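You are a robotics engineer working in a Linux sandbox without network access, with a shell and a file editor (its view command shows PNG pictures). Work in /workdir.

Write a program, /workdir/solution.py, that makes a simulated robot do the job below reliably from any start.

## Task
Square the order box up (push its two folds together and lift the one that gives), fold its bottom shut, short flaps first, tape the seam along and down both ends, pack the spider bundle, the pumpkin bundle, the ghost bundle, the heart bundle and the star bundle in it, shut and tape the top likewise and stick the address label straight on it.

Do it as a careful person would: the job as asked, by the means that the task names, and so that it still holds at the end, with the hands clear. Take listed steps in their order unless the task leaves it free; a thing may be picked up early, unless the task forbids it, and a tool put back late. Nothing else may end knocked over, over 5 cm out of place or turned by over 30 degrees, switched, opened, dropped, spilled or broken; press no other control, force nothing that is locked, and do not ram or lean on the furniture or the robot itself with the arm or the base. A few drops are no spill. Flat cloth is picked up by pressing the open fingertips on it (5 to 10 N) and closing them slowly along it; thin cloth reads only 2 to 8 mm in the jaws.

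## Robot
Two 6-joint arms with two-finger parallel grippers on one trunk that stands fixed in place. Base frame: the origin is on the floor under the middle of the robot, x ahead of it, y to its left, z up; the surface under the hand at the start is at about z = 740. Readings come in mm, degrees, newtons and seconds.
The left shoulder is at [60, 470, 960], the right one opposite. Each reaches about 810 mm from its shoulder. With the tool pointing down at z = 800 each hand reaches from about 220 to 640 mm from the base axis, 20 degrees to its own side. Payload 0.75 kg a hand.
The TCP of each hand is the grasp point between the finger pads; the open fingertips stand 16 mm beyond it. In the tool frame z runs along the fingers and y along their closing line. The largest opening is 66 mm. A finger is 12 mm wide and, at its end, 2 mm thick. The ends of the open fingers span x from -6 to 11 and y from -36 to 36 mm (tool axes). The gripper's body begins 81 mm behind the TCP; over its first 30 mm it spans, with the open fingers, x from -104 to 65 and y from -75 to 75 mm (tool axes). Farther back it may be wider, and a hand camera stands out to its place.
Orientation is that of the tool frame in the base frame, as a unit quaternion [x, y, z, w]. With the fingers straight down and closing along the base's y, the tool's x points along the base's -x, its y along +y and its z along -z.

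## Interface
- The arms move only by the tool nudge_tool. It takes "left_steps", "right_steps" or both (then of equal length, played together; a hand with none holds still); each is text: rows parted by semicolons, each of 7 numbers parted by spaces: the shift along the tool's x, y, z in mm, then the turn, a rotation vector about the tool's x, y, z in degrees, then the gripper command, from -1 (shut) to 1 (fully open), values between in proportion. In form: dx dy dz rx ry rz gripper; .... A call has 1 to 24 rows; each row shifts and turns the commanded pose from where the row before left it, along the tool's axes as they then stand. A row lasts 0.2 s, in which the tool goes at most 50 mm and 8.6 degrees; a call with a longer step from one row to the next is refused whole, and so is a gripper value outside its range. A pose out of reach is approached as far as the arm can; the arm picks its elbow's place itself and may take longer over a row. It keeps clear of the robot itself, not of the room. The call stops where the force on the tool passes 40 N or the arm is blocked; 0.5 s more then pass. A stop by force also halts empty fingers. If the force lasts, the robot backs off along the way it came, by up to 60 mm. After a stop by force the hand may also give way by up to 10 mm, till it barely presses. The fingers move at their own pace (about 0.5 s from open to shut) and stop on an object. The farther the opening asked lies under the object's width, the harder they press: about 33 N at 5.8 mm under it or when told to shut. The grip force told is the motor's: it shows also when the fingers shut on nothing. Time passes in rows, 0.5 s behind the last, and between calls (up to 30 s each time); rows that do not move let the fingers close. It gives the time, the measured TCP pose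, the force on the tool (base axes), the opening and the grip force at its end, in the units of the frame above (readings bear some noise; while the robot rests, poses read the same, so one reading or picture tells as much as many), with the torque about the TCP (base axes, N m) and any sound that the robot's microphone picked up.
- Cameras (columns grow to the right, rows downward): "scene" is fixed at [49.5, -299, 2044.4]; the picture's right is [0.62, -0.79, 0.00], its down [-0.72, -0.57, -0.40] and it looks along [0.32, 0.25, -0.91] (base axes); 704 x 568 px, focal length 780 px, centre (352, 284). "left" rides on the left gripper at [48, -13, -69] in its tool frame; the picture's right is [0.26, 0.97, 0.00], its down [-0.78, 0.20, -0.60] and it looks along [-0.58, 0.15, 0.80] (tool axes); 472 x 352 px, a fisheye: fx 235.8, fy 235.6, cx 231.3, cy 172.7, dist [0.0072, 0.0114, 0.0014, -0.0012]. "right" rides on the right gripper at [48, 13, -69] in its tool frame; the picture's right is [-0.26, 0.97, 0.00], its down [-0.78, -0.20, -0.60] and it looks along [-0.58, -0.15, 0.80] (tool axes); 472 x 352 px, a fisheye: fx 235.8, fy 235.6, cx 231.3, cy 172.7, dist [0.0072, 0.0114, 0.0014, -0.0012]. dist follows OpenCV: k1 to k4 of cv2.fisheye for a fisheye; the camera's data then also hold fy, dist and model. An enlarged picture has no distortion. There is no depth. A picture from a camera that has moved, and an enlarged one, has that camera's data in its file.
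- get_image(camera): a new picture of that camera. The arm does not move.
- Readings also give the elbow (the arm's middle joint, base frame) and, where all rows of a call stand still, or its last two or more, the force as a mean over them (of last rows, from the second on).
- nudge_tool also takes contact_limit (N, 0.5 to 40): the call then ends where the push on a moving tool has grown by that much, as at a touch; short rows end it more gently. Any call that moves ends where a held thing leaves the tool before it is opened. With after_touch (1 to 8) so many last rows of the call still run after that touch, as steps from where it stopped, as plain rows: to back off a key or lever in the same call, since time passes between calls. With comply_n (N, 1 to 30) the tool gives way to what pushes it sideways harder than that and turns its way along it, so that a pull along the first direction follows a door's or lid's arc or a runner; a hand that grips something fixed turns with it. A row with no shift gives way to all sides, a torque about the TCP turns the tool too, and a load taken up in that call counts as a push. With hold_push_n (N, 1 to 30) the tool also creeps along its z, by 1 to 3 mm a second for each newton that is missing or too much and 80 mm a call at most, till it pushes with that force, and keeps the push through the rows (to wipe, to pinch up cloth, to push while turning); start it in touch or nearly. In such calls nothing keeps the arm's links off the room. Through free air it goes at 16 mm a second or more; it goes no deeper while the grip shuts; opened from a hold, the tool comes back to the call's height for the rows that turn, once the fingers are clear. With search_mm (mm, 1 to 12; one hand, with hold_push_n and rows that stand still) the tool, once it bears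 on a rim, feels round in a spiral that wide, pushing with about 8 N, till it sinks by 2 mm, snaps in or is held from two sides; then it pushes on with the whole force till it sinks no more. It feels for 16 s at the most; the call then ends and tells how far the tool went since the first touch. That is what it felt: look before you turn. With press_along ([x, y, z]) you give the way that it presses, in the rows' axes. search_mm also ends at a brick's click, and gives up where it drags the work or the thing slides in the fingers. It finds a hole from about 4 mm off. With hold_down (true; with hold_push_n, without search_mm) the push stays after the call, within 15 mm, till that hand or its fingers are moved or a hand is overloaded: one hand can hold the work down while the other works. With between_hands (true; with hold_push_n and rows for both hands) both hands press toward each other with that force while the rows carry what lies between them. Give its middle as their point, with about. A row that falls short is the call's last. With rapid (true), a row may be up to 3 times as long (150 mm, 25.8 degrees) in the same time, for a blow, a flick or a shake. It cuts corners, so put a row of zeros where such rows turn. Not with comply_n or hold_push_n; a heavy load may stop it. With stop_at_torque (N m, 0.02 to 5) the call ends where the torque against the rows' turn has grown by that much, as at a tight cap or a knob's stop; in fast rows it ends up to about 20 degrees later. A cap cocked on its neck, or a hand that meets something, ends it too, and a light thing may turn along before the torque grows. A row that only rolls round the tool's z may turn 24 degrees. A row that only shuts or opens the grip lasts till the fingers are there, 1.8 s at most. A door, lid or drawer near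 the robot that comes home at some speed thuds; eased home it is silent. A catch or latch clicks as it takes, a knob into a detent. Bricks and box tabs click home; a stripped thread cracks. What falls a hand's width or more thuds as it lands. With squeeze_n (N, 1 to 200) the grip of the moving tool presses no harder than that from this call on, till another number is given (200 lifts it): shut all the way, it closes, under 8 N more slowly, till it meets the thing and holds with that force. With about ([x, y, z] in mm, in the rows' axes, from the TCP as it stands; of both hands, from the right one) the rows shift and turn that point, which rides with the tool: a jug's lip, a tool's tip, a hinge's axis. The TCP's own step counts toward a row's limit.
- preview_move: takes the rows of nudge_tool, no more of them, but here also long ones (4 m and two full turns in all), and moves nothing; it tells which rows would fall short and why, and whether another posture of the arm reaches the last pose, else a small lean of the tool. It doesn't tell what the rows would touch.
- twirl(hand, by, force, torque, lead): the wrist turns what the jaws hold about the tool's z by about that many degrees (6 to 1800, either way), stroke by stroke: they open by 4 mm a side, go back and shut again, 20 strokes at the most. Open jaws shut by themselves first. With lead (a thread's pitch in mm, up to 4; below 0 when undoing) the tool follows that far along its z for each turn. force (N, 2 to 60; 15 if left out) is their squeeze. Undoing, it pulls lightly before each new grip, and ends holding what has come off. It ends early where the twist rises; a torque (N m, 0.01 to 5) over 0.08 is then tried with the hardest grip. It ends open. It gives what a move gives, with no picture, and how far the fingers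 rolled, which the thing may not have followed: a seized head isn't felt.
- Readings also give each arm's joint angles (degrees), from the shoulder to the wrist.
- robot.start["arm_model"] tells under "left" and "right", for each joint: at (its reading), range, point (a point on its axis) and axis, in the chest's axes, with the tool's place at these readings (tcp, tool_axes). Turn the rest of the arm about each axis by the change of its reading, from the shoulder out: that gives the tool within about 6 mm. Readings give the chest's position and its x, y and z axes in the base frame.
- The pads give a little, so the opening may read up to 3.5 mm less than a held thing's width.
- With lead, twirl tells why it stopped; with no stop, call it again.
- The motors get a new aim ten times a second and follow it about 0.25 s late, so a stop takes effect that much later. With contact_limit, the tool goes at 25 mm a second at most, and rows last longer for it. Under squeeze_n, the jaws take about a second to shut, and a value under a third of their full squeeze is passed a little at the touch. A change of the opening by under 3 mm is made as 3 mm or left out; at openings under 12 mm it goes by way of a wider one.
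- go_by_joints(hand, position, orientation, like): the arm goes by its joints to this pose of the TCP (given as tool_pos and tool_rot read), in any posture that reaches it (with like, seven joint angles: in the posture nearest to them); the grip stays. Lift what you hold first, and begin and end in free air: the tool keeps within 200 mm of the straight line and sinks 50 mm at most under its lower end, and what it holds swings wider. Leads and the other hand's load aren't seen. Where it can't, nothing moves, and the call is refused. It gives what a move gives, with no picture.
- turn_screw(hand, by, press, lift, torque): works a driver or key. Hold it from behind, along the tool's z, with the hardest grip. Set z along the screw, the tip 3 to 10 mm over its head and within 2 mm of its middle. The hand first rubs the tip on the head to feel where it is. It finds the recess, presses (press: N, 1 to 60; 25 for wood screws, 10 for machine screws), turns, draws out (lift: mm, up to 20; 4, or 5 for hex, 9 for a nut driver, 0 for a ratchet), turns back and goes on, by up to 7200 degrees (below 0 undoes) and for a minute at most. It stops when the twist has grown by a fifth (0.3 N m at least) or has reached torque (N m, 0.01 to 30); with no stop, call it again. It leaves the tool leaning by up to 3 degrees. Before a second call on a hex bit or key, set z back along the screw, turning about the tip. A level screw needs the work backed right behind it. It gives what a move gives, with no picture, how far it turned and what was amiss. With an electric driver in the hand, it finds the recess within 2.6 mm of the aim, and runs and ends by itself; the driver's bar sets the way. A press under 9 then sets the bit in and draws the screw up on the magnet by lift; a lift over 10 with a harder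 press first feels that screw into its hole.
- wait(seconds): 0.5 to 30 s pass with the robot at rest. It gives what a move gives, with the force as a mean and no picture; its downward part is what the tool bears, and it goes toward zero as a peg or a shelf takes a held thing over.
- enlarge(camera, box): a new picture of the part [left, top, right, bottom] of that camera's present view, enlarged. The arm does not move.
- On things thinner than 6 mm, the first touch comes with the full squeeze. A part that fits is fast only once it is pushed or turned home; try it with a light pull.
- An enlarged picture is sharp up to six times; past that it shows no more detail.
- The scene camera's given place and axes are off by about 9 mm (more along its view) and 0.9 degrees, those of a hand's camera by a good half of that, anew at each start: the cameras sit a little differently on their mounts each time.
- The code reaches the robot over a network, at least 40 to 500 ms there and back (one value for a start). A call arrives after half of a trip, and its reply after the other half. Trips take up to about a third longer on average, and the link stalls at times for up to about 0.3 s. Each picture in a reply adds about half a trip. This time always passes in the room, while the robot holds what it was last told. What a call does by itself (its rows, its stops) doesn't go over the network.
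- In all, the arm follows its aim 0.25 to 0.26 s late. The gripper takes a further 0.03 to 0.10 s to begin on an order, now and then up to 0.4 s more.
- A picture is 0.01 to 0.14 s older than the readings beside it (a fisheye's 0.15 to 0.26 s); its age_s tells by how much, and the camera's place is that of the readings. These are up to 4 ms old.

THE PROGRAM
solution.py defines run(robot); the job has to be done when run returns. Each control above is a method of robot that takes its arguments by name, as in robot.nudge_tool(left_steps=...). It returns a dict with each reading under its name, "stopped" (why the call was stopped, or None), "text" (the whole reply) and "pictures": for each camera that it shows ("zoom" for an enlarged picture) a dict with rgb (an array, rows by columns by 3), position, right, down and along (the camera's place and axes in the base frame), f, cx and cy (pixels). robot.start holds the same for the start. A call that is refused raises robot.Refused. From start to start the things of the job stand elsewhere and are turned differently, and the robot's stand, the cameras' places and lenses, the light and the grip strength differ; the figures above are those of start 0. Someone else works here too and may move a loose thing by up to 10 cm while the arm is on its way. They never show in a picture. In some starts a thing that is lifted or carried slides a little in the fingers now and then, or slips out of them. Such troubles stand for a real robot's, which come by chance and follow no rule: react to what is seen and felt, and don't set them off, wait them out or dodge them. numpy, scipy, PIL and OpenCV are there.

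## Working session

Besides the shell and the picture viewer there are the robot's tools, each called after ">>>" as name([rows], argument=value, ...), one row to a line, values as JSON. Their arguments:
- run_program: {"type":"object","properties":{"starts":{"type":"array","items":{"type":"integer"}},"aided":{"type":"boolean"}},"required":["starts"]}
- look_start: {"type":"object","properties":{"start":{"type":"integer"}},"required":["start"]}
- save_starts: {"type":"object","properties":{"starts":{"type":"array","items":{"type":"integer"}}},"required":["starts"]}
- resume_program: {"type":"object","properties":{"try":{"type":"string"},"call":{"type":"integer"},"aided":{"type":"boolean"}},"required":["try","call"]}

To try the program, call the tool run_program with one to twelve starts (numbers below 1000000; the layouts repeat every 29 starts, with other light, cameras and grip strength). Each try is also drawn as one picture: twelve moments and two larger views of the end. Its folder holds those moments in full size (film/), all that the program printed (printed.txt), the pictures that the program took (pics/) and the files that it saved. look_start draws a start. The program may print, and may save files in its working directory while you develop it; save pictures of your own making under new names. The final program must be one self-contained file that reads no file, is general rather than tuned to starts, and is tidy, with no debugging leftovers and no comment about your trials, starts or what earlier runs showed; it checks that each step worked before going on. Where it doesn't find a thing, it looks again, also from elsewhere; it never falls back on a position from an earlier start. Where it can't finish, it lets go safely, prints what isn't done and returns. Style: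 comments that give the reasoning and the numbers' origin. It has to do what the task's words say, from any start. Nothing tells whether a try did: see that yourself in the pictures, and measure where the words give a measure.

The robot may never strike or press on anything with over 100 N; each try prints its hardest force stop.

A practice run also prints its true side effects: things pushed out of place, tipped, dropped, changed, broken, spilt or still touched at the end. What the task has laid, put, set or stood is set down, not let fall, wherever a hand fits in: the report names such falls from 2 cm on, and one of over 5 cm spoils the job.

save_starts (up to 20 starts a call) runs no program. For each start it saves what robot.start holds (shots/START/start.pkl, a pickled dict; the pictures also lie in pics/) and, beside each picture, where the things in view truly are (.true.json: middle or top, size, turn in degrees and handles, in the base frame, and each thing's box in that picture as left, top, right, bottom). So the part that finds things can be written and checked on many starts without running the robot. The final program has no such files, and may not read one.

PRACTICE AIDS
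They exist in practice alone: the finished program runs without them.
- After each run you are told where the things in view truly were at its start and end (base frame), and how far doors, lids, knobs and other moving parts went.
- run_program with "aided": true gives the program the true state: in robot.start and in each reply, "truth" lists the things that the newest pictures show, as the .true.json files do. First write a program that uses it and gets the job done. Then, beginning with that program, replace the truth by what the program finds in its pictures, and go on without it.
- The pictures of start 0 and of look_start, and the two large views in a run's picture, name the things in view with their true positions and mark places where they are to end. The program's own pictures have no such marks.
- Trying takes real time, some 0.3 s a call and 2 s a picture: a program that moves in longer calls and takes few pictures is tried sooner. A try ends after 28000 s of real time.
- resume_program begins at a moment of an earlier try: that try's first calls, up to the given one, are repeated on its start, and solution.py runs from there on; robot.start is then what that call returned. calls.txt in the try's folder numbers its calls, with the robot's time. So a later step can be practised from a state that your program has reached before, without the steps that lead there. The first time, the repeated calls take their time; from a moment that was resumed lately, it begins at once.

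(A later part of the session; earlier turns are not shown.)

```bash
cd /workdir; cat src/6_look.py src/7_plan.py
```

```text
# ---------------------------------------------------------------- keeping track of the things

CAMERAS = (*HANDS, 'scene')


class Looking(Motion):
    """Knows where the things are, and takes the hands round them. Places are (x, y, yaw)."""

    def __init__(self, robot):
        super().__init__(robot, Rig())
        self.box = Box()
        self.table_edge = self.board = self.gun = self.label = None
        self.unpacked = list(BUNDLES)
        self.bundles = {}           # where they were seen: the place, and the height of the top

    @property
    def place(self):
        return self.rig.x[Rig.PART['box']]

    @place.setter
    def place(self, place):
        self.rig.x[Rig.PART['box']] = place

    @property
    def flat(self):
        return Site.of(self.place, TABLE)

    @property
    def top(self):
        return Site.of(self.place, self.box.middle(self.place)[2] + SHORT_HINGE)

    def things(self):
        return ROOM.plus(self.box.panels(self.place))

    def neighbours(self):
        near, board = Solids.of([PLATE, FAR_SIDE]), BOARD.plus(BUNDLE_ZONE) if self.unpacked else BOARD
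        for solids, place in ((board, self.board), (GUN, self.gun), (FEEDER.plus(LABEL), self.label)):
            near = near.plus(at_place(solids, place))
        return near

    def to(self, **poses):
        """Travel there, one hand after the other. If one still stands at the other's goal, it goes first."""
        def in_the_way(hand):
            return self.clearance(hand, self.arm[hand].posture(poses[hand]), Solids.of([PLATE])) < 10

        for hand in sorted(poses, key=in_the_way):
            self.travel(hand, poses[hand], self.things())

    def park(self, *hands):
        """Out to the sides, where the arms hide least from the scene camera."""
        for hand in hands:
            gap = OPEN if self.arm[hand].load is None else 0
            self.to(**{hand: Pose(np.array([270, 660 * SIDE[hand], 1000]), frame(-Z, y=Y), gap)})

    def look_from(self, hand, target, distance, **wishes):
        self.to(**{hand: self.vantage(hand, target, distance, self.things(), **wishes)})
        return self.view(hand)

    def box_views(self, *cameras):
        return [self.view(camera, self.box.middle(self.place)) for camera in cameras]

    def look(self, *cameras, **doubts):
        """Fit the box in pictures from these cameras; tells whether it was found."""
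        return fit_box(self.rig, self.box, self.box_views(*cameras), **doubts).good

    def see(self, *cameras, **doubts):
        if not self.look(*cameras, **doubts):
            raise Trouble('the box does not look as it should')

    def approach(self, poses, **doubts):
        """Bring hands near the box and look at it from there. If it has been moved meanwhile, go after it."""
        for _ in range(3):
            planned, goals = self.place, poses()
            self.to(**goals)
            self.see(*goals, 'scene', moved=(6, 2), **doubts)
            if norm(self.place - planned) < 20:
                return
        raise Trouble('the box does not stay where it is')

    def find_box(self, shapes):
        """Look anew from all sides, and take whichever of these shapes of the box fits best."""
        self.park(*HANDS)
        views = [self.view('scene')]
        for hand in (hand for hand in HANDS if self.arm[hand].load is None):
            views.append(self.look_from(hand, self.box.middle(self.place), 380))
        for moved in ((60, 15), (220, 45)):
            found = []
            for shape in shapes:
                rig, box = copy.deepcopy((self.rig, self.box))
                vars(box).update(shape)
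                for view in views:
                    view.eye = rig.eye(view)
                fit = fit_box(rig, box, views, moved=moved, shear=8, flaps=8)
                if fit.good:
                    found.append((fit.share - fit.surprise / 500, rig.x, rig.covariance, box))
            if found:
                _, self.rig.x, self.rig.covariance, self.box = max(found, key=lambda item: item[0])
                say('found', self.place, vars(self.box))
                return
        raise Trouble('the box is not to be found')

    def seek(self, name, find, least, hand, target, views=None):
        """What find makes of the views, once its score is at least that. Till then, add views from round the target."""
        if views is None:
            self.park(*HANDS)
            views = [self.view('scene')]
        shifts = [ZERO, 120 * Y, -120 * Y, 90 * X]
        while True:
            found, score = find(views)
            log('seek', name, found, '%.2f' % score)
            if score >= least:
                return found
            if not shifts:
                raise Trouble(f'the {name} is not to be found')
            with contextlib.suppress(OutOfReach):
                views = [*views, self.look_from(hand, target + shifts.pop(0), 400, steep=65)]

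    def seek_gun(self, views=None):
        self.gun = self.seek('tape gun', find_gun, 0.4, 'right', RIGHT_PART, views)

    def seek_label(self, views=None):
        self.label = self.seek('label', find_label, 0.5, 'right', RIGHT_PART, views)

    def survey(self):
        """Find the things. The flat box, seen from very different postures, measures the arms' errors on the way."""
        self.place = *MIDDLE_PART[:2], -90
        self.place = self.seek('flat box', find_flat_box, 0.45, 'right', MIDDLE_PART)
        overview, sides = self.view('scene'), {}
        self.look('scene', shear=0.1, flaps=0.3, tilt=0.2)
        for hand, part in zip(HANDS, (LEFT_PART, RIGHT_PART)):
            views = [self.look_from(hand, self.box.middle(self.place), distance, wish=wish) for wish, distance in (
                ((50, 60, 90), 420), ((-40, 40, -80), 330), ((0, 90, 0), 380), ((-60, 80, 40), 330))]
            sides[hand] = self.look_from(hand, part, 400, steep=65)
            self.rig.see_fingers([*views, sides[hand]])
            for view in views:
                view.eye = self.rig.eye(view)
                fit_box(self.rig, self.box, [view], shear=0.1, flaps=0.3, tilt=0.2)
            if hand == 'left':
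                self.park(hand)
        for view in (overview, *sides.values()):
            view.eye = self.rig.eye(view)
        self.table_edge = find_table_edge([overview])
        self.board = self.seek('picking board', lambda views: find_board(views, self.box.panels(self.place)), 0.25,
                               'left', LEFT_PART, [overview, sides['left']])
        self.seek_gun([overview, sides['right']])
        self.seek_label([overview, sides['right']])

    def tape_at(self, views, spots):
        """For spots (u, z) on the tape's line round the box: by how much they are more orange than the card 45 mm to
        the side, in the view that shows it best. Tape gives 0.4 or more; a spot that no view shows gives NaN."""
        points = np.array([[self.top.at(u, e, z) for u, z in spots] for e in (-12, 12, -45, 45)])
        hues = [log_ratio(view.sample(view.pixels(points)), 0, 2) for view in views]
        lead = np.fmax.reduce([np.fmax(*hue[:2]) - np.fmax(*hue[2:]) for hue in hues])
        log('tape', (10 * lead).round())
        return lead


# ---------------------------------------------------------------- choosing places

def both(poses):
    """A list of poses for both hands, as a path for each."""
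    return {hand: [pair[hand] for pair in poses] for hand in HANDS}


def grid(*ranges):
    return np.array(list(itertools.product(*ranges)), float)


def apart(a, b):
    """How far the box's ends move from one place to another: a degree makes 2 mm."""
    return norm((a - b) * [1, 1, 2])


def rim(place, u, e, z=TABLE + 5):
    """Points along a rectangle that spans these ranges of u and e."""
    site, t = Site.of(place, z), np.linspace(0, 1, 11)[:, None]
    corners = [site.at(a, b, 0) for a, b in zip(np.repeat(u, 2), (*e, *e[::-1]))]
    return np.vstack([a + (b - a) * t for a, b in zip(corners, corners[1:] + corners[:1])])


class Planning(Looking):
    """The shoulders are 940 mm apart, so there is little table that both hands reach, and that at a slant only.
    For each stage the box is brought to where the poses of that stage have the most to spare."""

    def ease(self, poses, things=None, load=None):
        """How well the hands do at these (hand, pose): degrees to spare in the joints, or mm to the things if fewer."""
        worst = math.inf
        for hand, pose in poses:
            q = self.rig.joints(hand, pose)
            worst = min(worst, ease_of(q))
            if q is not None and things is not None:
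                middles, radii = balls(hand, q + self.rig.x[Rig.PART[hand][:6]], pose.gap or 0, load)
                worst = min(worst, (things.distance(middles[:-7]) - radii[:-7]).min())
        return worst

    def room_for_box(self, place, near):
        """How far the standing box would be from its neighbours; its middle also stays well over the table."""
        return min(near.distance(rim(place, (-114, 114), (-79, 79))).min() - 8, (place[0] - self.table_edge - 70) / 2)

    def best_place(self, ease_at, wish, *ranges, stay=False):
        """The place for the standing box where it has room and the hands do best; of good ones, the nearest to a wish.
        If it may stay, it does so wherever that is nearly as good."""
        near = self.neighbours()

        def score(place):
            return min(self.room_for_box(place, near), 14, ease_at(place, near))

        best, most = None, -math.inf
        for place in sorted(grid(*ranges), key=lambda place: norm(place - wish)):
            far = norm(place - wish) / 30
            if min(self.room_for_box(place, near), 14) - far > most and score(place) - far > most:
                best, most = place, score(place) - far
        if stay and score(self.place) > min(score(best) - 2, 7):
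            best = self.place
        say('place', ease_at.__qualname__.split('.')[1], best, 'room %.0f ease %.0f' % (self.room_for_box(best, near), ease_at(best, near)))
        return best

    def choose_stand(self, z):
        """Where to shut flaps that are hinged at height z. The left hand's reach to the far flap is what limits it."""
        def ease_at(place, near):
            top = Site.of(place, z)
            poses = [(hand, on_short_flap(top, hand, angle, off)) for hand in HANDS for angle, off in ((0, 18), (90, 0), (70, 30))]
            poses += [(hand, pose(top, hand, angle)) for hand in HANDS
                      for pose, angle in ((over_long_flap, 0), (over_long_flap, 45), (on_long_flap, 10), (on_long_flap, 92))]
            poses += [('right', between_short_flaps(top, 100, 33))]
            if self.box.lying:
                poses += [('right', on_upper_flap(Site.of(place, TABLE + 140), 90, -10, -8, 0)), *astride_short_flaps(top, 8, 88).items()]
            else:
                poses += by_short_flaps(top, 40, False).items()
            return self.ease(poses, near)

        return self.best_place(ease_at, [355, -105, -38], range(310, 421, 10), range(-180, -39, 10), range(-56, -20, 7))

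    def choose_taping(self):
        """Where to tape. The right hand's reach to the left end, with the gun laid back, is what limits it."""
        def ease_at(place, near):
            top = Site.of(place, self.top.c[2])
            points = (150, 30), (140, -52, -6), (-135, 10, 66), (-135, -52, 66), (-215, -10, 20)
            gun = [('right', with_roller(top, HANGING, *point)) for point in points]
            hands = [('left', beside_seam(top, 0)), ('left', across_seam(top, 0)), *at_corners(top.moved(-35 * Z), out=20).items()]
            return min(self.ease(gun, near, gun_balls(HANGING)), self.ease(hands, near))

        return self.best_place(ease_at, [375, -110, -28], range(325, 436, 10), range(-180, -49, 10), range(-49, -6, 7), stay=True)

    def choose_packing(self, stay=False):
        """Only the left hand reaches the board, and only the right one gets into the box at all the leans needed.
        So the box needs a place on the right, and beside it a spot where the bundles change hands. Gives both."""
        near, upright = self.neighbours(), Box.upright()

        def box_score(place):
            room = self.room_for_box(place, near)
            poses = [*by_short_flaps(Site.of(place, TABLE + 91)).items()]
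            poses += [('right', in_slot(place, bundle.slot).moved(up * Z)) for bundle in BUNDLES for up in (0, 190)]
            return min(room, self.ease(poses)) if room > -10 else room - 50

        def at_spot(hand, spot, flip=0):
            return hand, at_bundle(Site.of(spot + [0, 0, flip], TABLE + BUNDLE_HEIGHT), PACKING_LEAN)

        spots = []
        for spot in grid(range(300, 461, 20), range(-120, 81, 20), range(0, 360, 30)):
            room = min(near.distance(np.array([*spot[:2], TABLE + 5])) - 48, spot[0] - self.table_edge - 50)
            poses = [at_spot('right', spot), max((at_spot('left', spot, flip) for flip in (0, 180)), key=lambda pose: self.ease([pose]))]
            if self.ease(poses) > -50:
                hands = [balls(hand, self.rig.joints(hand, pose), OPEN) for hand, pose in poses]
                hands += [(middles - 75 * pose.R[:, 2], radii) for (middles, radii), (_, pose) in zip(hands, poses)]
                spots.append((min(room, self.ease(poses, near)), spot, *map(np.concatenate, zip(*hands))))
        scores, spots, middles, radii = map(np.array, zip(*sorted(spots, key=lambda spot: -spot[0])[:150]))

        def with_spot(place):
            score = box_score(place)
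            if score < -10:
                return score, place, spots[0]
            panels = upright.panels(place)
            free = np.min([scores, (panels.distance(middles) - radii).min(1) - 14, panels.distance(level(spots) + (TABLE + 20) * Z) - 50], axis=0)
            return min(score, free.max()), place, spots[free.argmax()]

        best = max(map(with_spot, grid(range(320, 461, 20), range(-290, -149, 20), range(-120, -49, 10))),
                   key=lambda found: min(found[0], 12) - norm(found[1] - [390, -200, -90]) / 40)
        if stay and with_spot(self.place)[0] > min(best[0] - 3, 5):
            best = with_spot(self.place)
        say('packing', best)
        return best[1:]

    def choose_landing(self, packing):
        """Where to land the box that is turned over: at the place for packing, if the hands get there."""
        def ease_at(place, near):
            path = turning_over(self.place, place)[26:]
            poses = [at_corners(*step) for step in path] + [at_corners(*path[-1], out=35)]
            if not all(self.arm[hand].reaches(*way, degrees=0) for hand, way in both(poses).items()):
                return -50
            carrying = self.ease(by_short_flaps(Site.of(place, TABLE + 91), 30, False).items())
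            return min(self.ease([item for pair in poses[-2:] for item in pair.items()], near) + 11, carrying + 4)

        return self.best_place(ease_at, packing, range(320, 461, 20), range(-290, -109, 20), range(-120, -49, 10))

    def choose_labelling(self):
        """Where the right hand can lay the label and the left one rub it on, with the way to the feeder free."""
        def ease_at(place, near):
            top = Site.of(place, self.top.c[2])
            label = label_site(top)
            poses = [('right', pinching(label, *point)) for point in ((-36, 3), (-20, 70), (-75, 15))]
            poses += [('left', on_label(label, u, e)) for u in (-50, 50) for e in (-22, 22)]
            poses += at_corners(top.moved(-35 * Z), out=20).items()
            fetching = [('right', pinching(Site.of(self.label, LABEL_HEIGHT), u, 0, gap=30)) for u in (-36, -65)]
            return min(self.ease(poses, near), self.ease(fetching, self.box.panels(place)))

        return self.best_place(ease_at, self.place, range(325, 436, 10), range(-180, -29, 10), range(-70, -20, 7), stay=True)

    def flap_slant(self, place, stand):
        """The slant at which the right hand best takes the lying tube by its flap, and how well it does."""
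        middle, near = Site.of(place, TABLE + CARD + HALF_WIDE), self.neighbours()
        ease = {slant: self.ease([('right', pose) for pose in (
            on_upper_flap(middle, 0, -20, DIP, slant), on_upper_flap(middle, 0, 30, DIP, slant),
            *(standing_up(place, stand, slant, t) for t in (0.3, 0.6, 1)))], near) for slant in (0, 15, 30)}
        slant = max(ease, key=lambda slant: min(ease[slant], 8) - slant / 100)
        return slant, ease[slant]

    def way_to_room(self, stand):
        """Places through which the flat box can slide to where the hands do better at it; None if it may stay."""
        near, old = self.neighbours(), self.place

        def room(place):
            return near.distance(rim(place, (-112, 262), (-122, 122))).min()

        def score(place, floor=-math.inf):
            """The slower tests are left out once it is below the floor."""
            flat, least = Site.of(place, TABLE), 10
            # The left wall leans out over the neighbours while it is bent past square.
            for test in (lambda: (flat.at(HALF_WIDE, 0, 0)[0] - self.table_edge - 100) / 2, lambda: room(place) - 4,
                         lambda: near.distance(rim(place, (-185, -184), (-122, 122), TABLE + 45)).min() - 4,
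                         lambda: self.ease([*at_folds(flat, 15, (3, 3)).items(), ('right', astride_fold(flat, 135, 4))], near),
                         lambda: self.flap_slant(place, stand)[1]):
                if least > floor:
                    least = min(least, test())
            return least

        best, most = None, score(old) + 2
        middle = Site.of(old, 0).at(HALF_WIDE, 0, 0)
        places = [np.array([*(middle + [dx, dy, 0] - HALF_WIDE * heading(yaw))[:2], yaw])
                  for dx, dy, yaw in grid(range(-90, 91, 15), range(-75, 76, 15), range(-126, -73, 6))] if most < 6 else []
        for place in sorted(places, key=lambda place: apart(place, old)):
            far, way = apart(place, old) / 60, np.linspace(old, place, 9)
            worth = score(place, most + far) - far
            if worth > most and min(map(room, way)) > min(room(old) - 1, 3):
                best, most = way, worth
        say('room', old, score(old), None if best is None else (best[-1], score(best[-1])))
        return best

    def dragging(self, hand, way):
        """Where that hand best presses to slide the flat box along a way, as (u, e, lean): near its end of the box
        and upright, if it reaches."""
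        def worth(u, e, lean):
            poses = [(hand, on_flat_box(place, hand, u, e, lean).moved(up * Z)) for place in way[::4] for up in (0, 90)]
            return min(self.ease(poses), self.ease(poses[::2], self.neighbours()), 7) - lean / 20 - abs(u - HALF_WIDE + 140 * SIDE[hand]) / 60

        spots = ((-85, -20, 50), (0, -95)) if hand == 'left' else ((215,), (0,))
        return max(grid(*spots, range(0, 41, 5)), key=lambda how: worth(*how))

    def gun_twist(self, place):
        """The least twist of the hand against the handle that keeps the wrist off the end of its roll."""
        for twist in (0, 4, -4, 8, -8, 12, -12):
            poses = [at_handle(place, up, twist) for up in (110, 0, 250)] + [laying_gun(place, HANG, twist)]
            if self.arm['right'].reaches(*poses, degrees=4):
                return twist
        return 0
```

```bash
cd /workdir; cat dev/hooks.py; cat dev/s.py; cat build.sh; cat lg; cat rl; cat dev/off.py
```

```text
# ================================================================ development hooks
import re, pickle, glob, os, time, io, traceback
np.set_printoptions(precision=1, suppress=True, linewidth=220)
DEV = dict(stop=None, extra=None, overlay=False)
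_G = globals()
class _P(pickle.Pickler):
    def persistent_id(s, o): return o.__name__ if isinstance(o, type) and _G.get(o.__name__) is o and o.__module__ == Pose.__module__ else None
class _U(pickle.Unpickler):
    def persistent_load(s, n): return _G[n]
def dump(o, f):
    with open(f, 'wb') as h: _P(h).dump(o)
def undump(f): return _U(open(f, 'rb')).load()
def log(*a):
    with open('log.txt', 'a') as f: print(Spy.n, *a, file=f)
def say(*a):
    log(*a)
    if re.search('FAILED|resumed', str(a)): print(Spy.n, *a)
class Spy:
    n = 0; truth = {}; last = None
    def __init__(s, robot):
        s.robot, s.start, s.Refused = robot, robot.start, robot.Refused
        s.take(robot.start)
    def take(s, r):
        if r.get('truth'): Spy.truth = {t['name']: t for t in r['truth']}
        Spy.last = r
    def __getattr__(s, name):
        def call(**kw):
            r = getattr(s.robot, name)(**kw); Spy.n += 1; s.take(r)
            for line in r['text'].split('\n'):
                if re.search(r'heard|short|stopped:|blocked|reach', line) and not line.startswith('stops so'): log('  !!', line[:200])
            if r['stopped']: log('  STOP', r['stopped'][:150])
            return r
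        return call
def true_box():
    T = Spy.truth; A, B = [], []
    ang = ' '.join('%s=%.0f' % (''.join(w[0] for w in n.split()[2:3 if 'wall' in n else 4]), t['now']) for n, t in sorted(T.items()) if n.startswith('order box') and 'now' in t)
    if 'order box' not in T: return ang
    t = T['order box']
    return 'front %s yaw %s tilt %s %s' % (np.array(t['centre']), t['yaw'], t['tilt'], ang)
def overlay(view, solids, name):
    im = np.clip(view.rgb, 0, 255).astype(np.uint8); im[view.free < 1, 2] //= 2
    line = outline_of(solids, view, view.eye, 5)
    for p in line.pixel: cv2.circle(im, tuple(p.round().astype(int)), 1, (0, 255, 0), -1)
    cv2.imwrite(name, im[..., ::-1])
_fit_box = fit_box
def fit_box(rig, box, views, *a, **kw):
    f = _fit_box(rig, box, views, *a, **kw); place = rig.x[42:]
    log('  fit', '+'.join(v.camera[0] for v in views), 'ok ' if f.good else 'BAD', f.points, '%.2f s%.0f' % (f.share, f.surprise), place, 'shear %.0f' % box.shear, box.flaps.round(),
        '| wall', box.panels(place).middle[0], '| true', true_box())
    for v in views: overlay(v, box.panels(place), 'fit_%03d_%s.jpg' % (Spy.n, v.camera[0]))
    return f
_play = Motion.play
def play(self, paths, touching):
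    try: _play(self, paths, touching)
    finally:
        fr = [f.name for f in traceback.extract_stack() if f.name not in ('go', 'play', 'run', '<module>', 'g', 'travel', 'to')][-2:]
        log('/'.join(fr), ' | '.join('%s %s err %s F %s w %.0f q %s' % (h[0], a.pose.p.round().astype(int), a.pose.p - a.aim.p, a.force.round().astype(int), a.width, a.q.round().astype(int)) for h, a in self.arm.items() if h in paths))
Motion.play = play
def save(job, k):
    r = job.call('wait', seconds=0.5) if 'left_tool_pos' not in Spy.last else Spy.last
    dump(({n: v for n, v in vars(job).items() if n != 'robot'}, k, Spy.n, r['right_tool_pos']), 'state_%d_%.1f.pkl' % (Spy.n, r['time']))
def run(robot):
    spy, k = Spy(robot), 0
    if robot.start.get('time', 1) > 0.01:
        fs = [f for f in glob.glob('/workdir/runs/*/state_[0-9]*_*.[0-9].pkl') if abs(float(f.split('_')[-1][:-4]) - robot.start['time']) < 6]
        f = min(sorted(fs, reverse=True), key=lambda f: norm(np.array(undump(f)[3]) - robot.start['right_tool_pos']) + abs(float(f.split('_')[-1][:-4]) - robot.start['time']))
        state, k, Spy.n, p = undump(f)
        print('mismatch', np.array(p) - robot.start['right_tool_pos'], robot.start['time'])
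        job = Job.__new__(Job); vars(job).update(state, robot=spy); say('resumed', f); k = DEV.get('jump', {}).get(k, k); vars(job).pop('views', None)
    else:
        job = Job(spy)
    _G['JOB'] = job; marks = []; log('wall', time.strftime('%H:%M:%S'))
    if DEV.get('first'): DEV['first'](job)
    for k, (name, step) in list(enumerate(job.steps()))[k:]:
        log('=====', k, name); _G['STEP'] = k
        try: step()
        except Exception as e:
            say('FAILED', name, repr(e), [(f.name, f.lineno) for f in traceback.extract_tb(e.__traceback__)][-4:]); break
        save(job, k + 1); marks.append('%d@%d' % (k + 1, Spy.n))
        if k == DEV['stop']: break
    else: marks.append('DONE')
    if DEV['extra']: DEV['extra'](job)
    log('wall', time.strftime('%H:%M:%S'), 'cpu %.0f' % time.process_time()); print(marks[-1] if marks else '')
def peek(camera='scene'):
    """truth only: a scene picture whose truth is logged"""
    if 'truth' in Spy.last:
        JOB.call('get_image', camera=camera); log('  peek', true_box())
def shot(view, solids):
    overlay(view, solids, 'fit_%03d_%s.jpg' % (Spy.n, view.camera[0]))
def true_thing(name):
    t = Spy.truth.get(name)
    return t and (t['centre'], t.get('handles'), t['yaw'], t['tilt'])
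def true_roller(job):
    if 'truth' not in Spy.last: return ''
    JOB.call('get_image', camera='scene'); t = Spy.truth.get('red tape gun'); b = Spy.truth.get('order box')
    if not t or not b: return 'unseen'
    c, h = np.array(t['centre'], float), np.array(t['handles'][0], float)
    d = unit(c - h); gy = -job.arm['right'].pose.R[:, 1]; gz = unit(np.cross(d, gy)); gx = turn(-10.3 * gz) @ d
    r = c + 141.5 * gx - 50.5 * np.cross(gz, gx)
    top = job.top; u = heading(b['yaw']); u = u * np.sign(u @ top.u); e = np.cross(Z, u); m = np.array(b['centre']); m = m + 76.75 * e * np.sign((top.c - m) @ e) + 48 * Z
    return 'true %s boxoff %s' % ((r - m) @ np.column_stack([u, e, Z]), (m - top.c - 5.25 * Z) @ np.column_stack([u, e, Z]))
def shot_bundle(view, bundle, place, z):
    im = np.clip(view.rgb, 0, 255).astype(np.uint8); im[view.free < 1, 2] //= 2
    P = np.c_[bundle.outline, np.zeros(len(bundle.outline))] @ spin(2, place[2]).T + [*place[:2], z]
    cv2.polylines(im, [view.pixels(P).round().astype(np.int32)], True, (0, 255, 0), 1)
    cv2.imwrite('fit_%03d_%s.jpg' % (Spy.n, view.camera[0]), im[..., ::-1])
def true_in_box(job, name):
    t, b = Spy.truth.get(name), Spy.truth.get('order box')
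    if not t or not b: return 'unseen'
    top = job.top; u = heading(b['yaw']); u = u * np.sign(u @ top.u); e = np.cross(Z, u); m = np.array(b['centre']); m = m + 76.75 * e * np.sign((top.c - m) @ e)
    d = np.array(t['centre']) - m
    return 'u %.0f e %.0f z %s yaw %.0f tilt %s' % (d @ u, d @ e, t['foot_top_z'], t['yaw'] - yaw_of(u), t['tilt'])
def lean_log(hand, deg, pose):
    if deg > 3: log('  lean', hand, deg, pose.p.round())
def shot_all(views, solids):
    for view in views: shot(view, solids)
def _saving(name):
    f = getattr(Job, name)
    def g(self, *a, **k):
        log('--', name); r = f(self, *a, **k); save(self, STEP); log('-- saved', name); return r
    g.__name__ = name; setattr(Job, name, g)
for _n in ('lock_square', 'fold_short_flaps', 'slide_box', 'take_gun', 'carry_open_box'): _saving(_n)
_again = Job.again
def again(self, step, shapes=({},), times=3): return _again(self, step, shapes, min(times, DEV.get('times', 9)))
Job.again = again
DEV['times']=3
#!/bin/sh
# ./build.sh [extra dev files]: src + dev hooks -> solution.py ;  ./build.sh final: src alone
cd /workdir
if [ "$1" = final ]; then cat src/*.py > solution.py; else cat src/*.py dev/hooks.py "$@" > solution.py; fi
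python3 -m py_compile solution.py
#!/bin/sh
# lg RUN[_startN] [tail lines] [grep -v pattern] [width]: compact log
case $1 in *_*) f=/workdir/runs/${1%%_*}_start${1##*_}/log.txt;; *) f=$(ls -d /workdir/runs/$1_* | head -1)/log.txt;; esac
sed -e 's/_run_code\///; s/| wall \[[^]]*\] //; s/ \(bt\|ft\|lt\|rt\|bb\|fb\|lb\|rb\)=-\?[01]\b//g; s/\[ */[/g; s/  */ /g; s/np.float64//g; s/array//g; s/ q \[[^]]*\]//g; s/\(\.[0-9]\)[0-9]\{3,\}/\1/g' $f | grep -v "${3:-^$}" | tail -n ${2:-60} | cut -c1-${4:-210}
#!/bin/sh
/workdir/lg $1 ${2:-400} '^$' 260 | grep -E 'roll \(|fit|FAIL|STOP|=====|roller|peek' | sed 's/ boxoff \[[^]]*\]//'
"""offline helpers: load the src modules into this namespace"""
import glob, pickle, sys, time
for f in sorted(glob.glob('/workdir/src/*.py')): exec(compile(open(f).read(), f, 'exec'))
np.set_printoptions(precision=1, suppress=True, linewidth=200)
import json
_G=globals()
class _U(pickle.Unpickler):
    def persistent_load(s,n): return _G[n]
def state(f):
    job=Job.__new__(Job); vars(job).update(_U(open(glob.glob(f)[0],'rb')).load()[0]); return job
def show(plan,gamma=0.7): return (255*np.clip(np.nan_to_num(plan.rgb)/255,0,1)**gamma).astype(np.uint8)
def write(ims,cols,name='v/a.png'):
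    h=max(i.shape[0] for i in ims); w=max(i.shape[1] for i in ims); ims=[np.pad(i,((0,h-i.shape[0]),(0,w-i.shape[1]),(0,0))) for i in ims]
    while len(ims)%cols: ims.append(ims[0]*0)
    cv2.imwrite('/workdir/'+name,np.vstack([np.hstack(ims[i:i+cols]) for i in range(0,len(ims),cols)])[...,::-1])
def shot(st):
    S=pickle.load(open(f'/workdir/shots/{st}/start.pkl','rb')); T={}
    for c in ('scene','left','right'): T.update({t['name']:t for t in json.load(open(f'/workdir/shots/{st}/pics/000_{c}.true.json'))['things']})
    class R:
        start=S
        def get_image(s,camera): return dict(S,text='',pictures={camera:S['pictures'][camera]})
    return Job(R()),T
def log(*a): pass
lean_log=log
```

```bash
cd /workdir; for s in 30 29 48; do echo "=== $s"; awk '/===== 1/,/===== 2/' runs/076_start$s/log.txt > /tmp/l.txt; sed -e 's/_run_code\///; s/| wall \[[^]]*\] //; s/ \(bt\|ft\|lt\|rt\|bb\|fb\|lb\|rb\)=-\?[01]\b//g; s/\[ */[/g; s/  */ /g; s/np.float64//g; s/array//g; s/ q \[[^]]*\]//g; s/\(\.[0-9]\)[0-9]\{3,\}/\1/g' /tmp/l.txt | grep -E 'bend|peek|trying|STOP|fit' | head -36 | cut -c1-200; done
```

```text
=== 30
36 fit l+r+s ok 184 0.96 s1 [485.1 -19.9 -96.4] shear 2 [-2. -0. 1. 0.] | true front [492. -20. 742.] yaw -96.0 tilt 0 b=178 l=2
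42 fit l+r+s ok 209 0.94 s1 [443.1 -77.9 -96.2] shear 2 [-2. -0. 1. 0.] | true front [452. -78. 742.] yaw -96.0 tilt 0 b=178 l=2
47 fit l+r+s ok 223 0.94 s1 [442.7 -78.2 -96.2] shear 2 [-2. 0. 1. 0.] | true front [452. -78. 742.] yaw -96.0 tilt 0 b=178 l=2 r=2
67 peek front [452. -78. 742.] yaw -97.0 tilt 0 b=167 l=13 r=13
69 peek front [453. -78. 742.] yaw -96.0 tilt 0 b=149 l=31 r=31
70 fit s ok 146 0.92 s1 [445.3 -79.2 -96.7] shear 32 [-2. -1. 1. 1.] | true front [453. -78. 742.] yaw -96.0 tilt 0 b=149 l=31 r=31
75 attempt/bend_walls r [416 -324 874] err [-0.2 2.6 1.8] F [-1 -1 -4] w 66
77 fit r+s ok 190 0.89 s3 [441.7 -88.8 -96.3] shear 21 [-1. -1. 1. 1.] | true front [450. -88. 742.] yaw -96.0 tilt 0 b=159 l=21 r=21
78 attempt/bend_walls r [411 -335 803] err [-2.8 -0.1 0.6] F [1 0 1] w 66
79 attempt/bend_walls r [418 -308 800] err [0.3 -2.2 -1.2] F [-5 -3 1] w 66
80 attempt/bend_walls r [431 -207 888] err [2.4 -0.9 -1. ] F [-5 -5 3] w 66
81 peek front [450. -90. 748.] yaw -96.0 tilt 2 b=107 l=73 r=73
82 attempt/bend_walls r [434 -202 899] err [4.7 -5.5 8.6] F [-8 -18 21] w 66
83 peek front [454. -89. 750.] yaw -95.0 tilt 5 b=108 l=72 r=72
84 attempt/bend_walls l [408 127 869] err [-1.4 -2.3 -1.9] F [4 -3 -1] w 0 | r [425 -156 871] err [-9.2 -2.6 -22.2] F [-4 -4 0] w 66
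86 fit l+s BAD 148 0.16 s2 [441.7 -88.8 -96.3] shear 96 [-1. -1. 1. 1.] | true front [458. -4. 742.] yaw -96.0 tilt 0 b=151 l=29 r=29
87 bend_walls/park l [269 658 1002] err [-1.4 -1.7 2.4] F [3 3 1] w 66
88 attempt/bend_walls r [437 -74 833] err [-6. -8.3 -17.7] F [-4 -5 0] w 66
89 peek front [458. -4. 742.] yaw -96.0 tilt 0 b=151 l=29 r=29
90 attempt/bend_walls r [433 -175 896] err [0.8 -0.7 -7. ] F [5 4 1] w 66
91 attempt/bend_walls r [427 -225 988] err [0.7 -0.9 -4.9] F [0 0 -2] w 66
93 fit s+r BAD 204 0.30 s17 [441.7 -88.8 -96.3] shear 84 [-1. -1. 1. 1.] | true front [458. -4. 742.] yaw -96.0 tilt 0 b=151 l=29 r=29
93 the box does not look as it should; trying again ['attempt', 'bend_walls', 'see']
106 fit s+l+r ok 517 0.96 s21 [451.9 -5.8 -96.9] shear 29 [-5. 0. 1. 1.] | true front [458. -4. 742.] yaw -96.0 tilt 0 b=151 l=29 r=29
106 fit s+l+r ok 525 0.96 s10 [451.6 -6. -96.9] shear 29 [-4. -0. 2. 2.] | true front [458. -4. 742.] yaw -96.0 tilt 0 b=151 l=29 r=29
106 fit s+l+r ok 477 0.96 s15 [451.3 -6.5 -96.8] shear 30 [-1. -0. 1. -1.] | true front [458. -4. 742.] yaw -96.0 tilt 0 b=151 l=29 r=29
106 fit s+l+r ok 477 0.86 s31 [450.8 -5.4 -97.1] shear 31 [3. 3. 13. 3.] | true front [458. -4. 742.] yaw -96.0 tilt 0 b=151 l=29 r=29
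106 fit s+l+r BAD 429 0.40 s13 [441.7 -88.8 -96.3] shear 85 [-1. -1. 1. 1.] | true front [458. -4. 742.] yaw -96.0 tilt 0 b=151 l=29 r=29
111 fit l+r+s ok 208 0.92 s1 [451.1 -6.2 -96.9] shear 29 [-3. -1. 2. 1.] | true front [458. -4. 742.] yaw -96.0 tilt 0 b=151 l=29 r=29
117 fit l+r+s ok 242 0.98 s14 [431.5 -76.1 -102. ] shear 3 [-3. -1. 2. 1.] | true front [441. -75. 742.] yaw -102.0 tilt 0 b=178 l=2
122 fit l+r+s ok 223 0.94 s1 [431.3 -76.3 -101.9] shear 3 [-2. -1. 2. 1.] | true front [441. -75. 742.] yaw -102.0 tilt 0 b=178 l=2 r=2
141 peek front [443. -75. 742.] yaw -103.0 tilt 0 b=165 l=15 r=15
143 peek front [443. -76. 742.] yaw -103.0 tilt 0 b=147 l=33 r=33
144 fit s ok 146 0.89 s1 [435.1 -78.1 -103.1] shear 34 [-2. -2. 2. 1.] | true front [443. -76. 742.] yaw -103.0 tilt 0 b=147 l=33 r=33
149 attempt/bend_walls r [378 -320 873] err [-0.6 1.5 0.8] F [-4 -1 0] w 66
151 fit r+s ok 199 0.89 s2 [433.7 -81.5 -103.5] shear 22 [-3. -2. 2. 1.] | true front [444. -79. 742.] yaw -103.0 tilt 0 b=160 l=20 r=20
=== 29
37 fit l+r+s ok 183 0.97 s1 [454.5 -25.7 -77.3] shear 2 [-1. -0. 1. 0.] | true front [457. -23. 742.] yaw -78.0 tilt 0 b=178 l=2
43 fit l+r+s ok 192 0.98 s3 [452.4 -46.9 -106.9] shear 2 [-1. 0. 2. -0.] | true b=178 l=2
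48 fit l+r+s ok 212 0.98 s1 [452.4 -46.6 -106.9] shear 2 [-1. 0. 3. -0.] | true front [454. -45. 742.] yaw -107.0 tilt 0 b=178 l=2
54 fit l+r+s ok 256 0.82 s1 [365. -41.1 -95.5] shear 2 [-1. 1. 3. 0.] | true front [368. -39. 742.] yaw -96.0 tilt 0 b=178 l=2
59 fit l+r+s ok 297 0.79 s1 [365.1 -40.6 -95.5] shear 2 [-1. 1. 2. 0.] | true front [368. -39. 742.] yaw -96.0 tilt 0 b=178 l=2 r=2
74 peek front [368. -42. 751.] yaw -97.0 tilt 5 b=178 l=2 r=2
76 peek front [371. -40. 762.] yaw -96.0 tilt 11 b=178 l=2 r=2
77 the fold did not give; trying again ['attempt', 'open_folds']
90 fit s+l+r ok 478 0.87 s1 [367.4 -43. -96.2] shear 4 [-2. 3. 3. -1.] | true front [370. -42. 742.] yaw -97.0 tilt 0 b=178 l=2
90 fit s+l+r ok 475 0.87 s8 [367.6 -42.2 -96.3] shear 5 [0. 3. 2. 1.] | true front [370. -42. 742.] yaw -97.0 tilt 0 b=178 l=2
90 fit s+l+r ok 450 0.64 s22 [367. -41.4 -96.6] shear 13 [4. 1. 12. -1.] | true front [370. -42. 742.] yaw -97.0 tilt 0 b=178 l=2
90 fit s+l+r BAD 450 0.32 s4 [365.1 -40.6 -95.5] shear 65 [-1. 1. 2. 0.] | true front [370. -42. 742.] yaw -97.0 tilt 0 b=178 l=2
90 fit s+l+r BAD 406 0.30 s3 [365.1 -40.6 -95.5] shear 85 [-1. 1. 2. 0.] | true front [370. -42. 742.] yaw -97.0 tilt 0 b=178 l=2
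95 fit l+r+s ok 295 0.81 s1 [367.5 -43.2 -96.2] shear 2 [-2. 3. 3. -0.] | true front [370. -42. 742.] yaw -97.0 tilt 0 b=178 l=2 r=2
113 peek front [371. -44. 750.] yaw -98.0 tilt 4 b=178 l=2 r=2
115 peek front [373. -43. 762.] yaw -97.0 tilt 10 b=178 l=2 r=2
116 the fold did not give; trying again ['attempt', 'open_folds']
129 fit s+l+r ok 470 0.88 s1 [369.2 -44.6 -97.3] shear 4 [-1. 4. 5. -0.] | true front [372. -44. 742.] yaw -98.0 tilt 0 b=178 l=2
129 fit s+l+r ok 470 0.87 s8 [369.6 -43.8 -97.3] shear 5 [0. 3. 5. 1.] | true front [372. -44. 742.] yaw -98.0 tilt 0 b=178 l=2
129 fit s+l+r ok 481 0.65 s23 [368.6 -43.4 -97.9] shear 14 [6. -3. 16. 4.] | true front [372. -44. 742.] yaw -98.0 tilt 0 b=178 l=2
129 fit s+l+r BAD 451 0.33 s4 [367.5 -43.2 -96.2] shear 65 [-2. 3. 3. -0.] | true front [372. -44. 742.] yaw -98.0 tilt 0 b=178 l=2
129 fit s+l+r BAD 435 0.35 s2 [367.5 -43.2 -96.2] shear 85 [-2. 3. 3. -0.] | true front [372. -44. 742.] yaw -98.0 tilt 0 b=178 l=2
134 fit l+r+s ok 295 0.82 s1 [369.4 -45. -97.3] shear 2 [-1. 4. 4. -0.] | true front [372. -44. 742.] yaw -98.0 tilt 0 b=178 l=2 r=2
150 peek front [372. -48. 742.] yaw -99.0 tilt 0 b=167 l=13 r=13
152 peek front [374. -48. 742.] yaw -98.0 tilt 0 b=150 l=30 r=30
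153 fit s ok 182 0.75 s2 [371.5 -51.1 -97.8] shear 33 [-1. 3. 4. -1.] | true front [374. -48. 742.] yaw -98.0 tilt 0 b=150 l=30 r=30
158 attempt/bend_walls r [338 -298 871] err [0.3 0.6 -1.5] F [-3 -2 1] w 66
160 fit r+s ok 245 0.82 s2 [370.4 -56.5 -97.9] shear 23 [-1. 1. 3. -1.] | true front [373. -54. 742.] yaw -98.0 tilt 0 b=159 l=21 r=21
161 attempt/bend_walls r [337 -300 808] err [0.4 0.7 0.4] F [0 1 1] w 66
162 attempt/bend_walls r [340 -273 806] err [-0.6 -2.2 0.3] F [-4 -6 2] w 66
163 attempt/bend_walls r [358 -172 902] err [4.2 2.3 13. ] F [-6 -10 17] w 66
164 peek front [375. -54. 743.] yaw -98.0 tilt 1 b=103 l=77 r=77
165 attempt/bend_walls r [358 -170 893] err [3.2 -5.9 2.6] F [-1 -12 20] w 66
166 peek front [375. -54. 743.] yaw -98.0 tilt 1 b=103 l=77 r=77
167 attempt/bend_walls l [351 165 872] err [-0.2 -2.1 0.5] F [4 -3 -2] w 0 | r [365 -121 897] err [3.3 -0.2 3.7] F [1 -5 20] w 66
169 fit l+s ok 150 0.81 s3 [373.5 -55.6 -97.4] shear 95 [-2. -0. 3. -0.] | true front [375. -54. 742.] yaw -98.0 tilt 0 b=85 l=95 r=95
=== 48
36 fit l+r+s ok 253 0.97 s2 [450.9 -14.3 -90.4] shear 2 [-1. -0. 1. 1.] | true front [463. -9. 742.] yaw -91.0 tilt 0 b=178 l=2
42 fit l+r+s ok 283 0.94 s2 [363.2 -15.2 -89.7] shear 2 [-1. -0. 1. 1.] | true front [376. -9. 742.] yaw -90.0 tilt 0 b=178 l=2
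47 fit l+r+s ok 279 0.91 s1 [363.3 -15. -89.8] shear 2 [-1. -0. 0. 2.] | true front [376. -9. 742.] yaw -90.0 tilt 0 b=178 l=2
53 fit l+r+s ok 290 0.89 s2 [354.1 -13.3 -90.7] shear 2 [-1. -0. 1. 1.] | true front [367. -8. 742.] yaw -91.0 tilt 0 b=178 l=2
58 fit l+r+s ok 345 0.86 s1 [354.5 -13.3 -90.7] shear 3 [-1. -0. 0. 1.] | true front [367. -8. 742.] yaw -91.0 tilt 0 b=178 l=2 r=2
74 peek front [366. -11. 742.] yaw -93.0 tilt 0 b=168 l=12 r=12
76 peek front [367. -11. 742.] yaw -92.0 tilt 0 b=150 l=30 r=30
77 fit s ok 182 0.97 s3 [355.3 -16.9 -92. ] shear 34 [-0. -1. 0. -0.] | true front [367. -11. 742.] yaw -92.0 tilt 0 b=150 l=30 r=30
82 attempt/bend_walls r [345 -267 872] err [-2. -1. -0.5] F [-3 -1 0] w 66
84 fit r+s ok 230 0.97 s2 [354.4 -21.2 -93.1] shear 24 [0. -0. 1. 1.] | true front [366. -15. 742.] yaw -94.0 tilt 0 b=159 l=21 r=21
85 attempt/bend_walls r [340 -268 809] err [-1.3 -1.5 1. ] F [1 1 2] w 66
86 attempt/bend_walls r [344 -241 804] err [1.4 -3.8 -2. ] F [-4 -8 4] w 66
87 attempt/bend_walls r [357 -138 902] err [8.8 1.8 13.6] F [-3 -10 17] w 66
88 peek front [370. -15. 743.] yaw -93.0 tilt 0 b=103 l=77 r=77
89 attempt/bend_walls r [357 -135 893] err [8.1 -5.2 3.1] F [1 -11 22] w 66
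90 peek front [370. -15. 743.] yaw -93.0 tilt 1 b=103 l=77 r=77
91 attempt/bend_walls l [323 199 872] err [1.1 -1.8 0.4] F [3 -2 -2] w 0 | r [357 -85 898] err [6.3 1.4 4.3] F [2 -3 20] w 65
93 fit l+s ok 135 0.96 s2 [358.6 -18.1 -92.9] shear 96 [0. 1. -0. 1.] | true b=84 l=96 r=96
94 bend_walls/park l [272 660 1003] err [2.1 0.4 3.3] F [0 1 -3] w 66
95 attempt/bend_walls r [361 1 858] err [2.4 -3.9 7.3] F [-5 -13 20] w 66
96 peek b=45 l=135 r=135
97 attempt/bend_walls r [353 -101 897] err [-1.2 2.3 -5.9] F [4 5 0] w 66
98 attempt/bend_walls r [354 -150 988] err [1.9 3.8 -4.3] F [0 0 -3] w 66
100 fit s+r ok 213 0.98 s5 [353.1 -34.3 -92.9] shear 84 [-0. -0. -0. -0.] | true front [363. -28. 742.] yaw -93.0 tilt 0 b=97 l=83 r=83
642 the left hand cannot get to [428. -164. 954.]; trying again ['attempt', 'g', 'carry_open_box']
656 fit s+l+r ok 418 0.88 s1 [346. -247.9 -134.1] shear 91 [3. 2. -0. 3.] | true front [411. -296. 787.] yaw -135.0 tilt 90 b=92 lt=-7 l=88 rb=90 r=88
656 the left hand cannot get to [428. -163. 954.]; trying again ['attempt', 'g', 'carry_open_box']
671 fit s+l+r ok 410 0.87 s0 [346.1 -247.7 -134.2] shear 91 [2. 2. -1. 5.] | true front [411. -296. 787.] yaw -135.0 tilt 90 b=92 lt=-7 l=88 r=88
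```

```bash
cd /workdir; ls src_070 src_073 src_074; grep -n "def square_up" -A95 src_073/*job*.py | cut -d- -f2- | cut -c1-200 | head -130
```

```text
src_070:
1_base.py
2_vision.py
3_motion.py
4_things.py
5_poses.py
6_job.py

src_073:
1_base.py
2_vision.py
3_motion.py
4_things.py
5_poses.py
6_job.py

src_074:
1_base.py
2_vision.py
3_motion.py
4_things.py
5_poses.py
6_job.py
375:    def square_up(self):
        seams = itertools.cycle((6.5, 5, 8, 4))
        table = self.again(lambda: self.open_folds(next(seams)), times=6)
        for _ in range(3):
            self.raise_walls(table)
            self.box.shear = 85
            if not self.look('scene', 'right', moved=(60, 12), shear=8):
                self.find_box({'shear': shear} for shear in range(10, 111, 20))
            if self.box.shear > 70:
                return
            flat = Site.of(self.place, TABLE + table)
            right = at_rising_fold(flat, self.box.shear)
            self.to(left=at_folds(flat, 15, (100, 0))['left'], right=right.moved(25 * flat.u + 60 * Z))
            self.go(mm=10, left=at_folds(flat, 10, (4, 0))['left'], right=right.moved(10 * flat.u))
            self.settle('right')
            self.go(mm=4, touching=True, left=at_folds(flat, 0, (2, 0))['left'], right=right)
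        raise Trouble('the box does not stay square')

    def stand_up(self):
        """Take the tube by its upper near flap and stand it on its far flaps, at the place where it is to be shut."""
        slant, _ = self.flap_slant(self.place)

        def lying():
            return Site.of(self.place, TABLE + CARD + HALF_WIDE)._replace(c=self.box.middle(self.place))

        def held(middle, depth):
            return on_upper_flap(middle, 0, depth, 12, slant).moved(HALF_WIDE * cos(self.box.shear) * middle.u)

        self.to(right=held(lying(), -35).moved(30 * Z).but(gap=54))
        self.see('right', 'scene', moved=(4, 1))
        self.go(right=held(lying(), -15).moved(6 * Z))
        self.go(mm=10, right=held(lying(), 30))
        self.grip(right=0)
        log('width', self.arm['right'].width)
        middle = np.r_[lying().c[:2], self.place[2]]
        path = [standing_up(middle, self.stand, slant, t) for t in np.linspace(0, 1, 10)]
        path = [pose.moved(HALF_WIDE * cos(self.box.shear) * heading(yaw)) for pose, yaw in zip(path, np.linspace(middle[2], self.stand[2], 10))]
        self.go(mm=12, deg=4, touching=True, right=path)
        self.go(mm=5, touching=True, right=path[-1].moved(-40 * Z))
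        peek()
        self.grip(right=54)
        self.go(mm=12, right=path[-1].moved(20 * Z - 8 * heading(self.stand[2] + 90)))
        self.box.lying, self.place = False, self.stand
        self.see('scene', 'right', moved=(40, 15), shear=8, flaps=5)

    # ------------------------------------------------------------ shutting

    def lock_square(self):
        """A short flap that leans in by 16 degrees keeps the tube square, but only a square tube lets it in.
        So both are gripped, which squares it, and the right one is bent in while the left hand makes way."""
        self.to(**{hand: pose.but(gap=50) for hand, pose in astride_short_flaps(self.top, 12, 115).items()})
        self.see('left', 'right', 'scene', moved=(4, 1), shear=3)
        top = self.top
        self.go(**astride_short_flaps(top, 8, 88))
        self.go(mm=12, **astride_short_flaps(top, 4, 50))
        self.grip(left=0, right=0)
        peek()
        self.go(deg=4, touching=True, **both([astride_short_flaps(top, angle, 50) for angle in (10, 20, 30, 42)]))
        peek()
        self.grip(left=OPEN, right=OPEN)
        self.go(**astride_short_flaps(top, 25, 115))
        self.box.shear, self.box.flaps = 89, np.array([0, 17, 0, -17.0])
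        self.see('left', 'right', 'scene', moved=(20, 8), shear=3, flaps=(3, 8, 3, 8))

    def fold_short_flaps(self, most=130):
        """Card springs back by some 55 degrees, so the flaps are pushed on into the box. Both go at once: one
        alone would slide the box."""
        begin = dict(zip(HANDS, self.box.flaps[[3, 1]]))
        self.to(**{hand: on_short_flap(self.top, hand, begin[hand], 18).moved(45 * Z) for hand in HANDS})
        self.see('left', 'right', moved=(4, 1))
        top = self.top
        self.go(**{hand: on_short_flap(top, hand, begin[hand], 12) for hand in HANDS})
        path = [{hand: on_short_flap(top, hand, begin[hand] + (40 - begin[hand]) * t) for hand in HANDS} for t in (0, 0.25, 0.5, 0.75)]
        path += [{hand: on_short_flap(top, hand, angle) for hand in HANDS} for angle in range(40, most + 1, 10)]
        self.go(mm=6, touching=True, **both(path[:7]))
        peek()
        self.go(mm=6, touching=True, **both(path[7:]))
        peek()
        self.call('wait', seconds=20)
        self.go(mm=8, touching=True, **both([{hand: on_short_flap(top, hand, angle, 1) for hand in HANDS} for angle in range(most - 10, 59, -10)]))
        self.go(**{hand: on_short_flap(top, hand, 50, 25).moved(40 * Z) for hand in HANDS})
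        self.box.flaps = np.array([0, 76, 0, 76.0])
        self.see('left', 'right', 'scene', moved=(20, 8), flaps=(3, 6, 3, 6))

    def fold_long_flaps(self):
        """The long flaps jam on short ones that stand up at all. So the right hand holds these down until the far
        flap lies over them, and then fetches the near one."""
        self.to(left=on_long_flap(self.top, 'left', 0, 50), right=between_short_flaps(self.top, 85, 33))
        self.see('left', 'right', 'scene', moved=(4, 1))
        top = self.top
        self.go(right=between_short_flaps(top, 60, 33))
        self.settle('right')
        self.go(mm=10, right=between_short_flaps(top, 1, 33))
        self.grip(right=60)
        self.go(mm=5, touching=True, right=between_short_flaps(top, -15, 60))
        peek()
```

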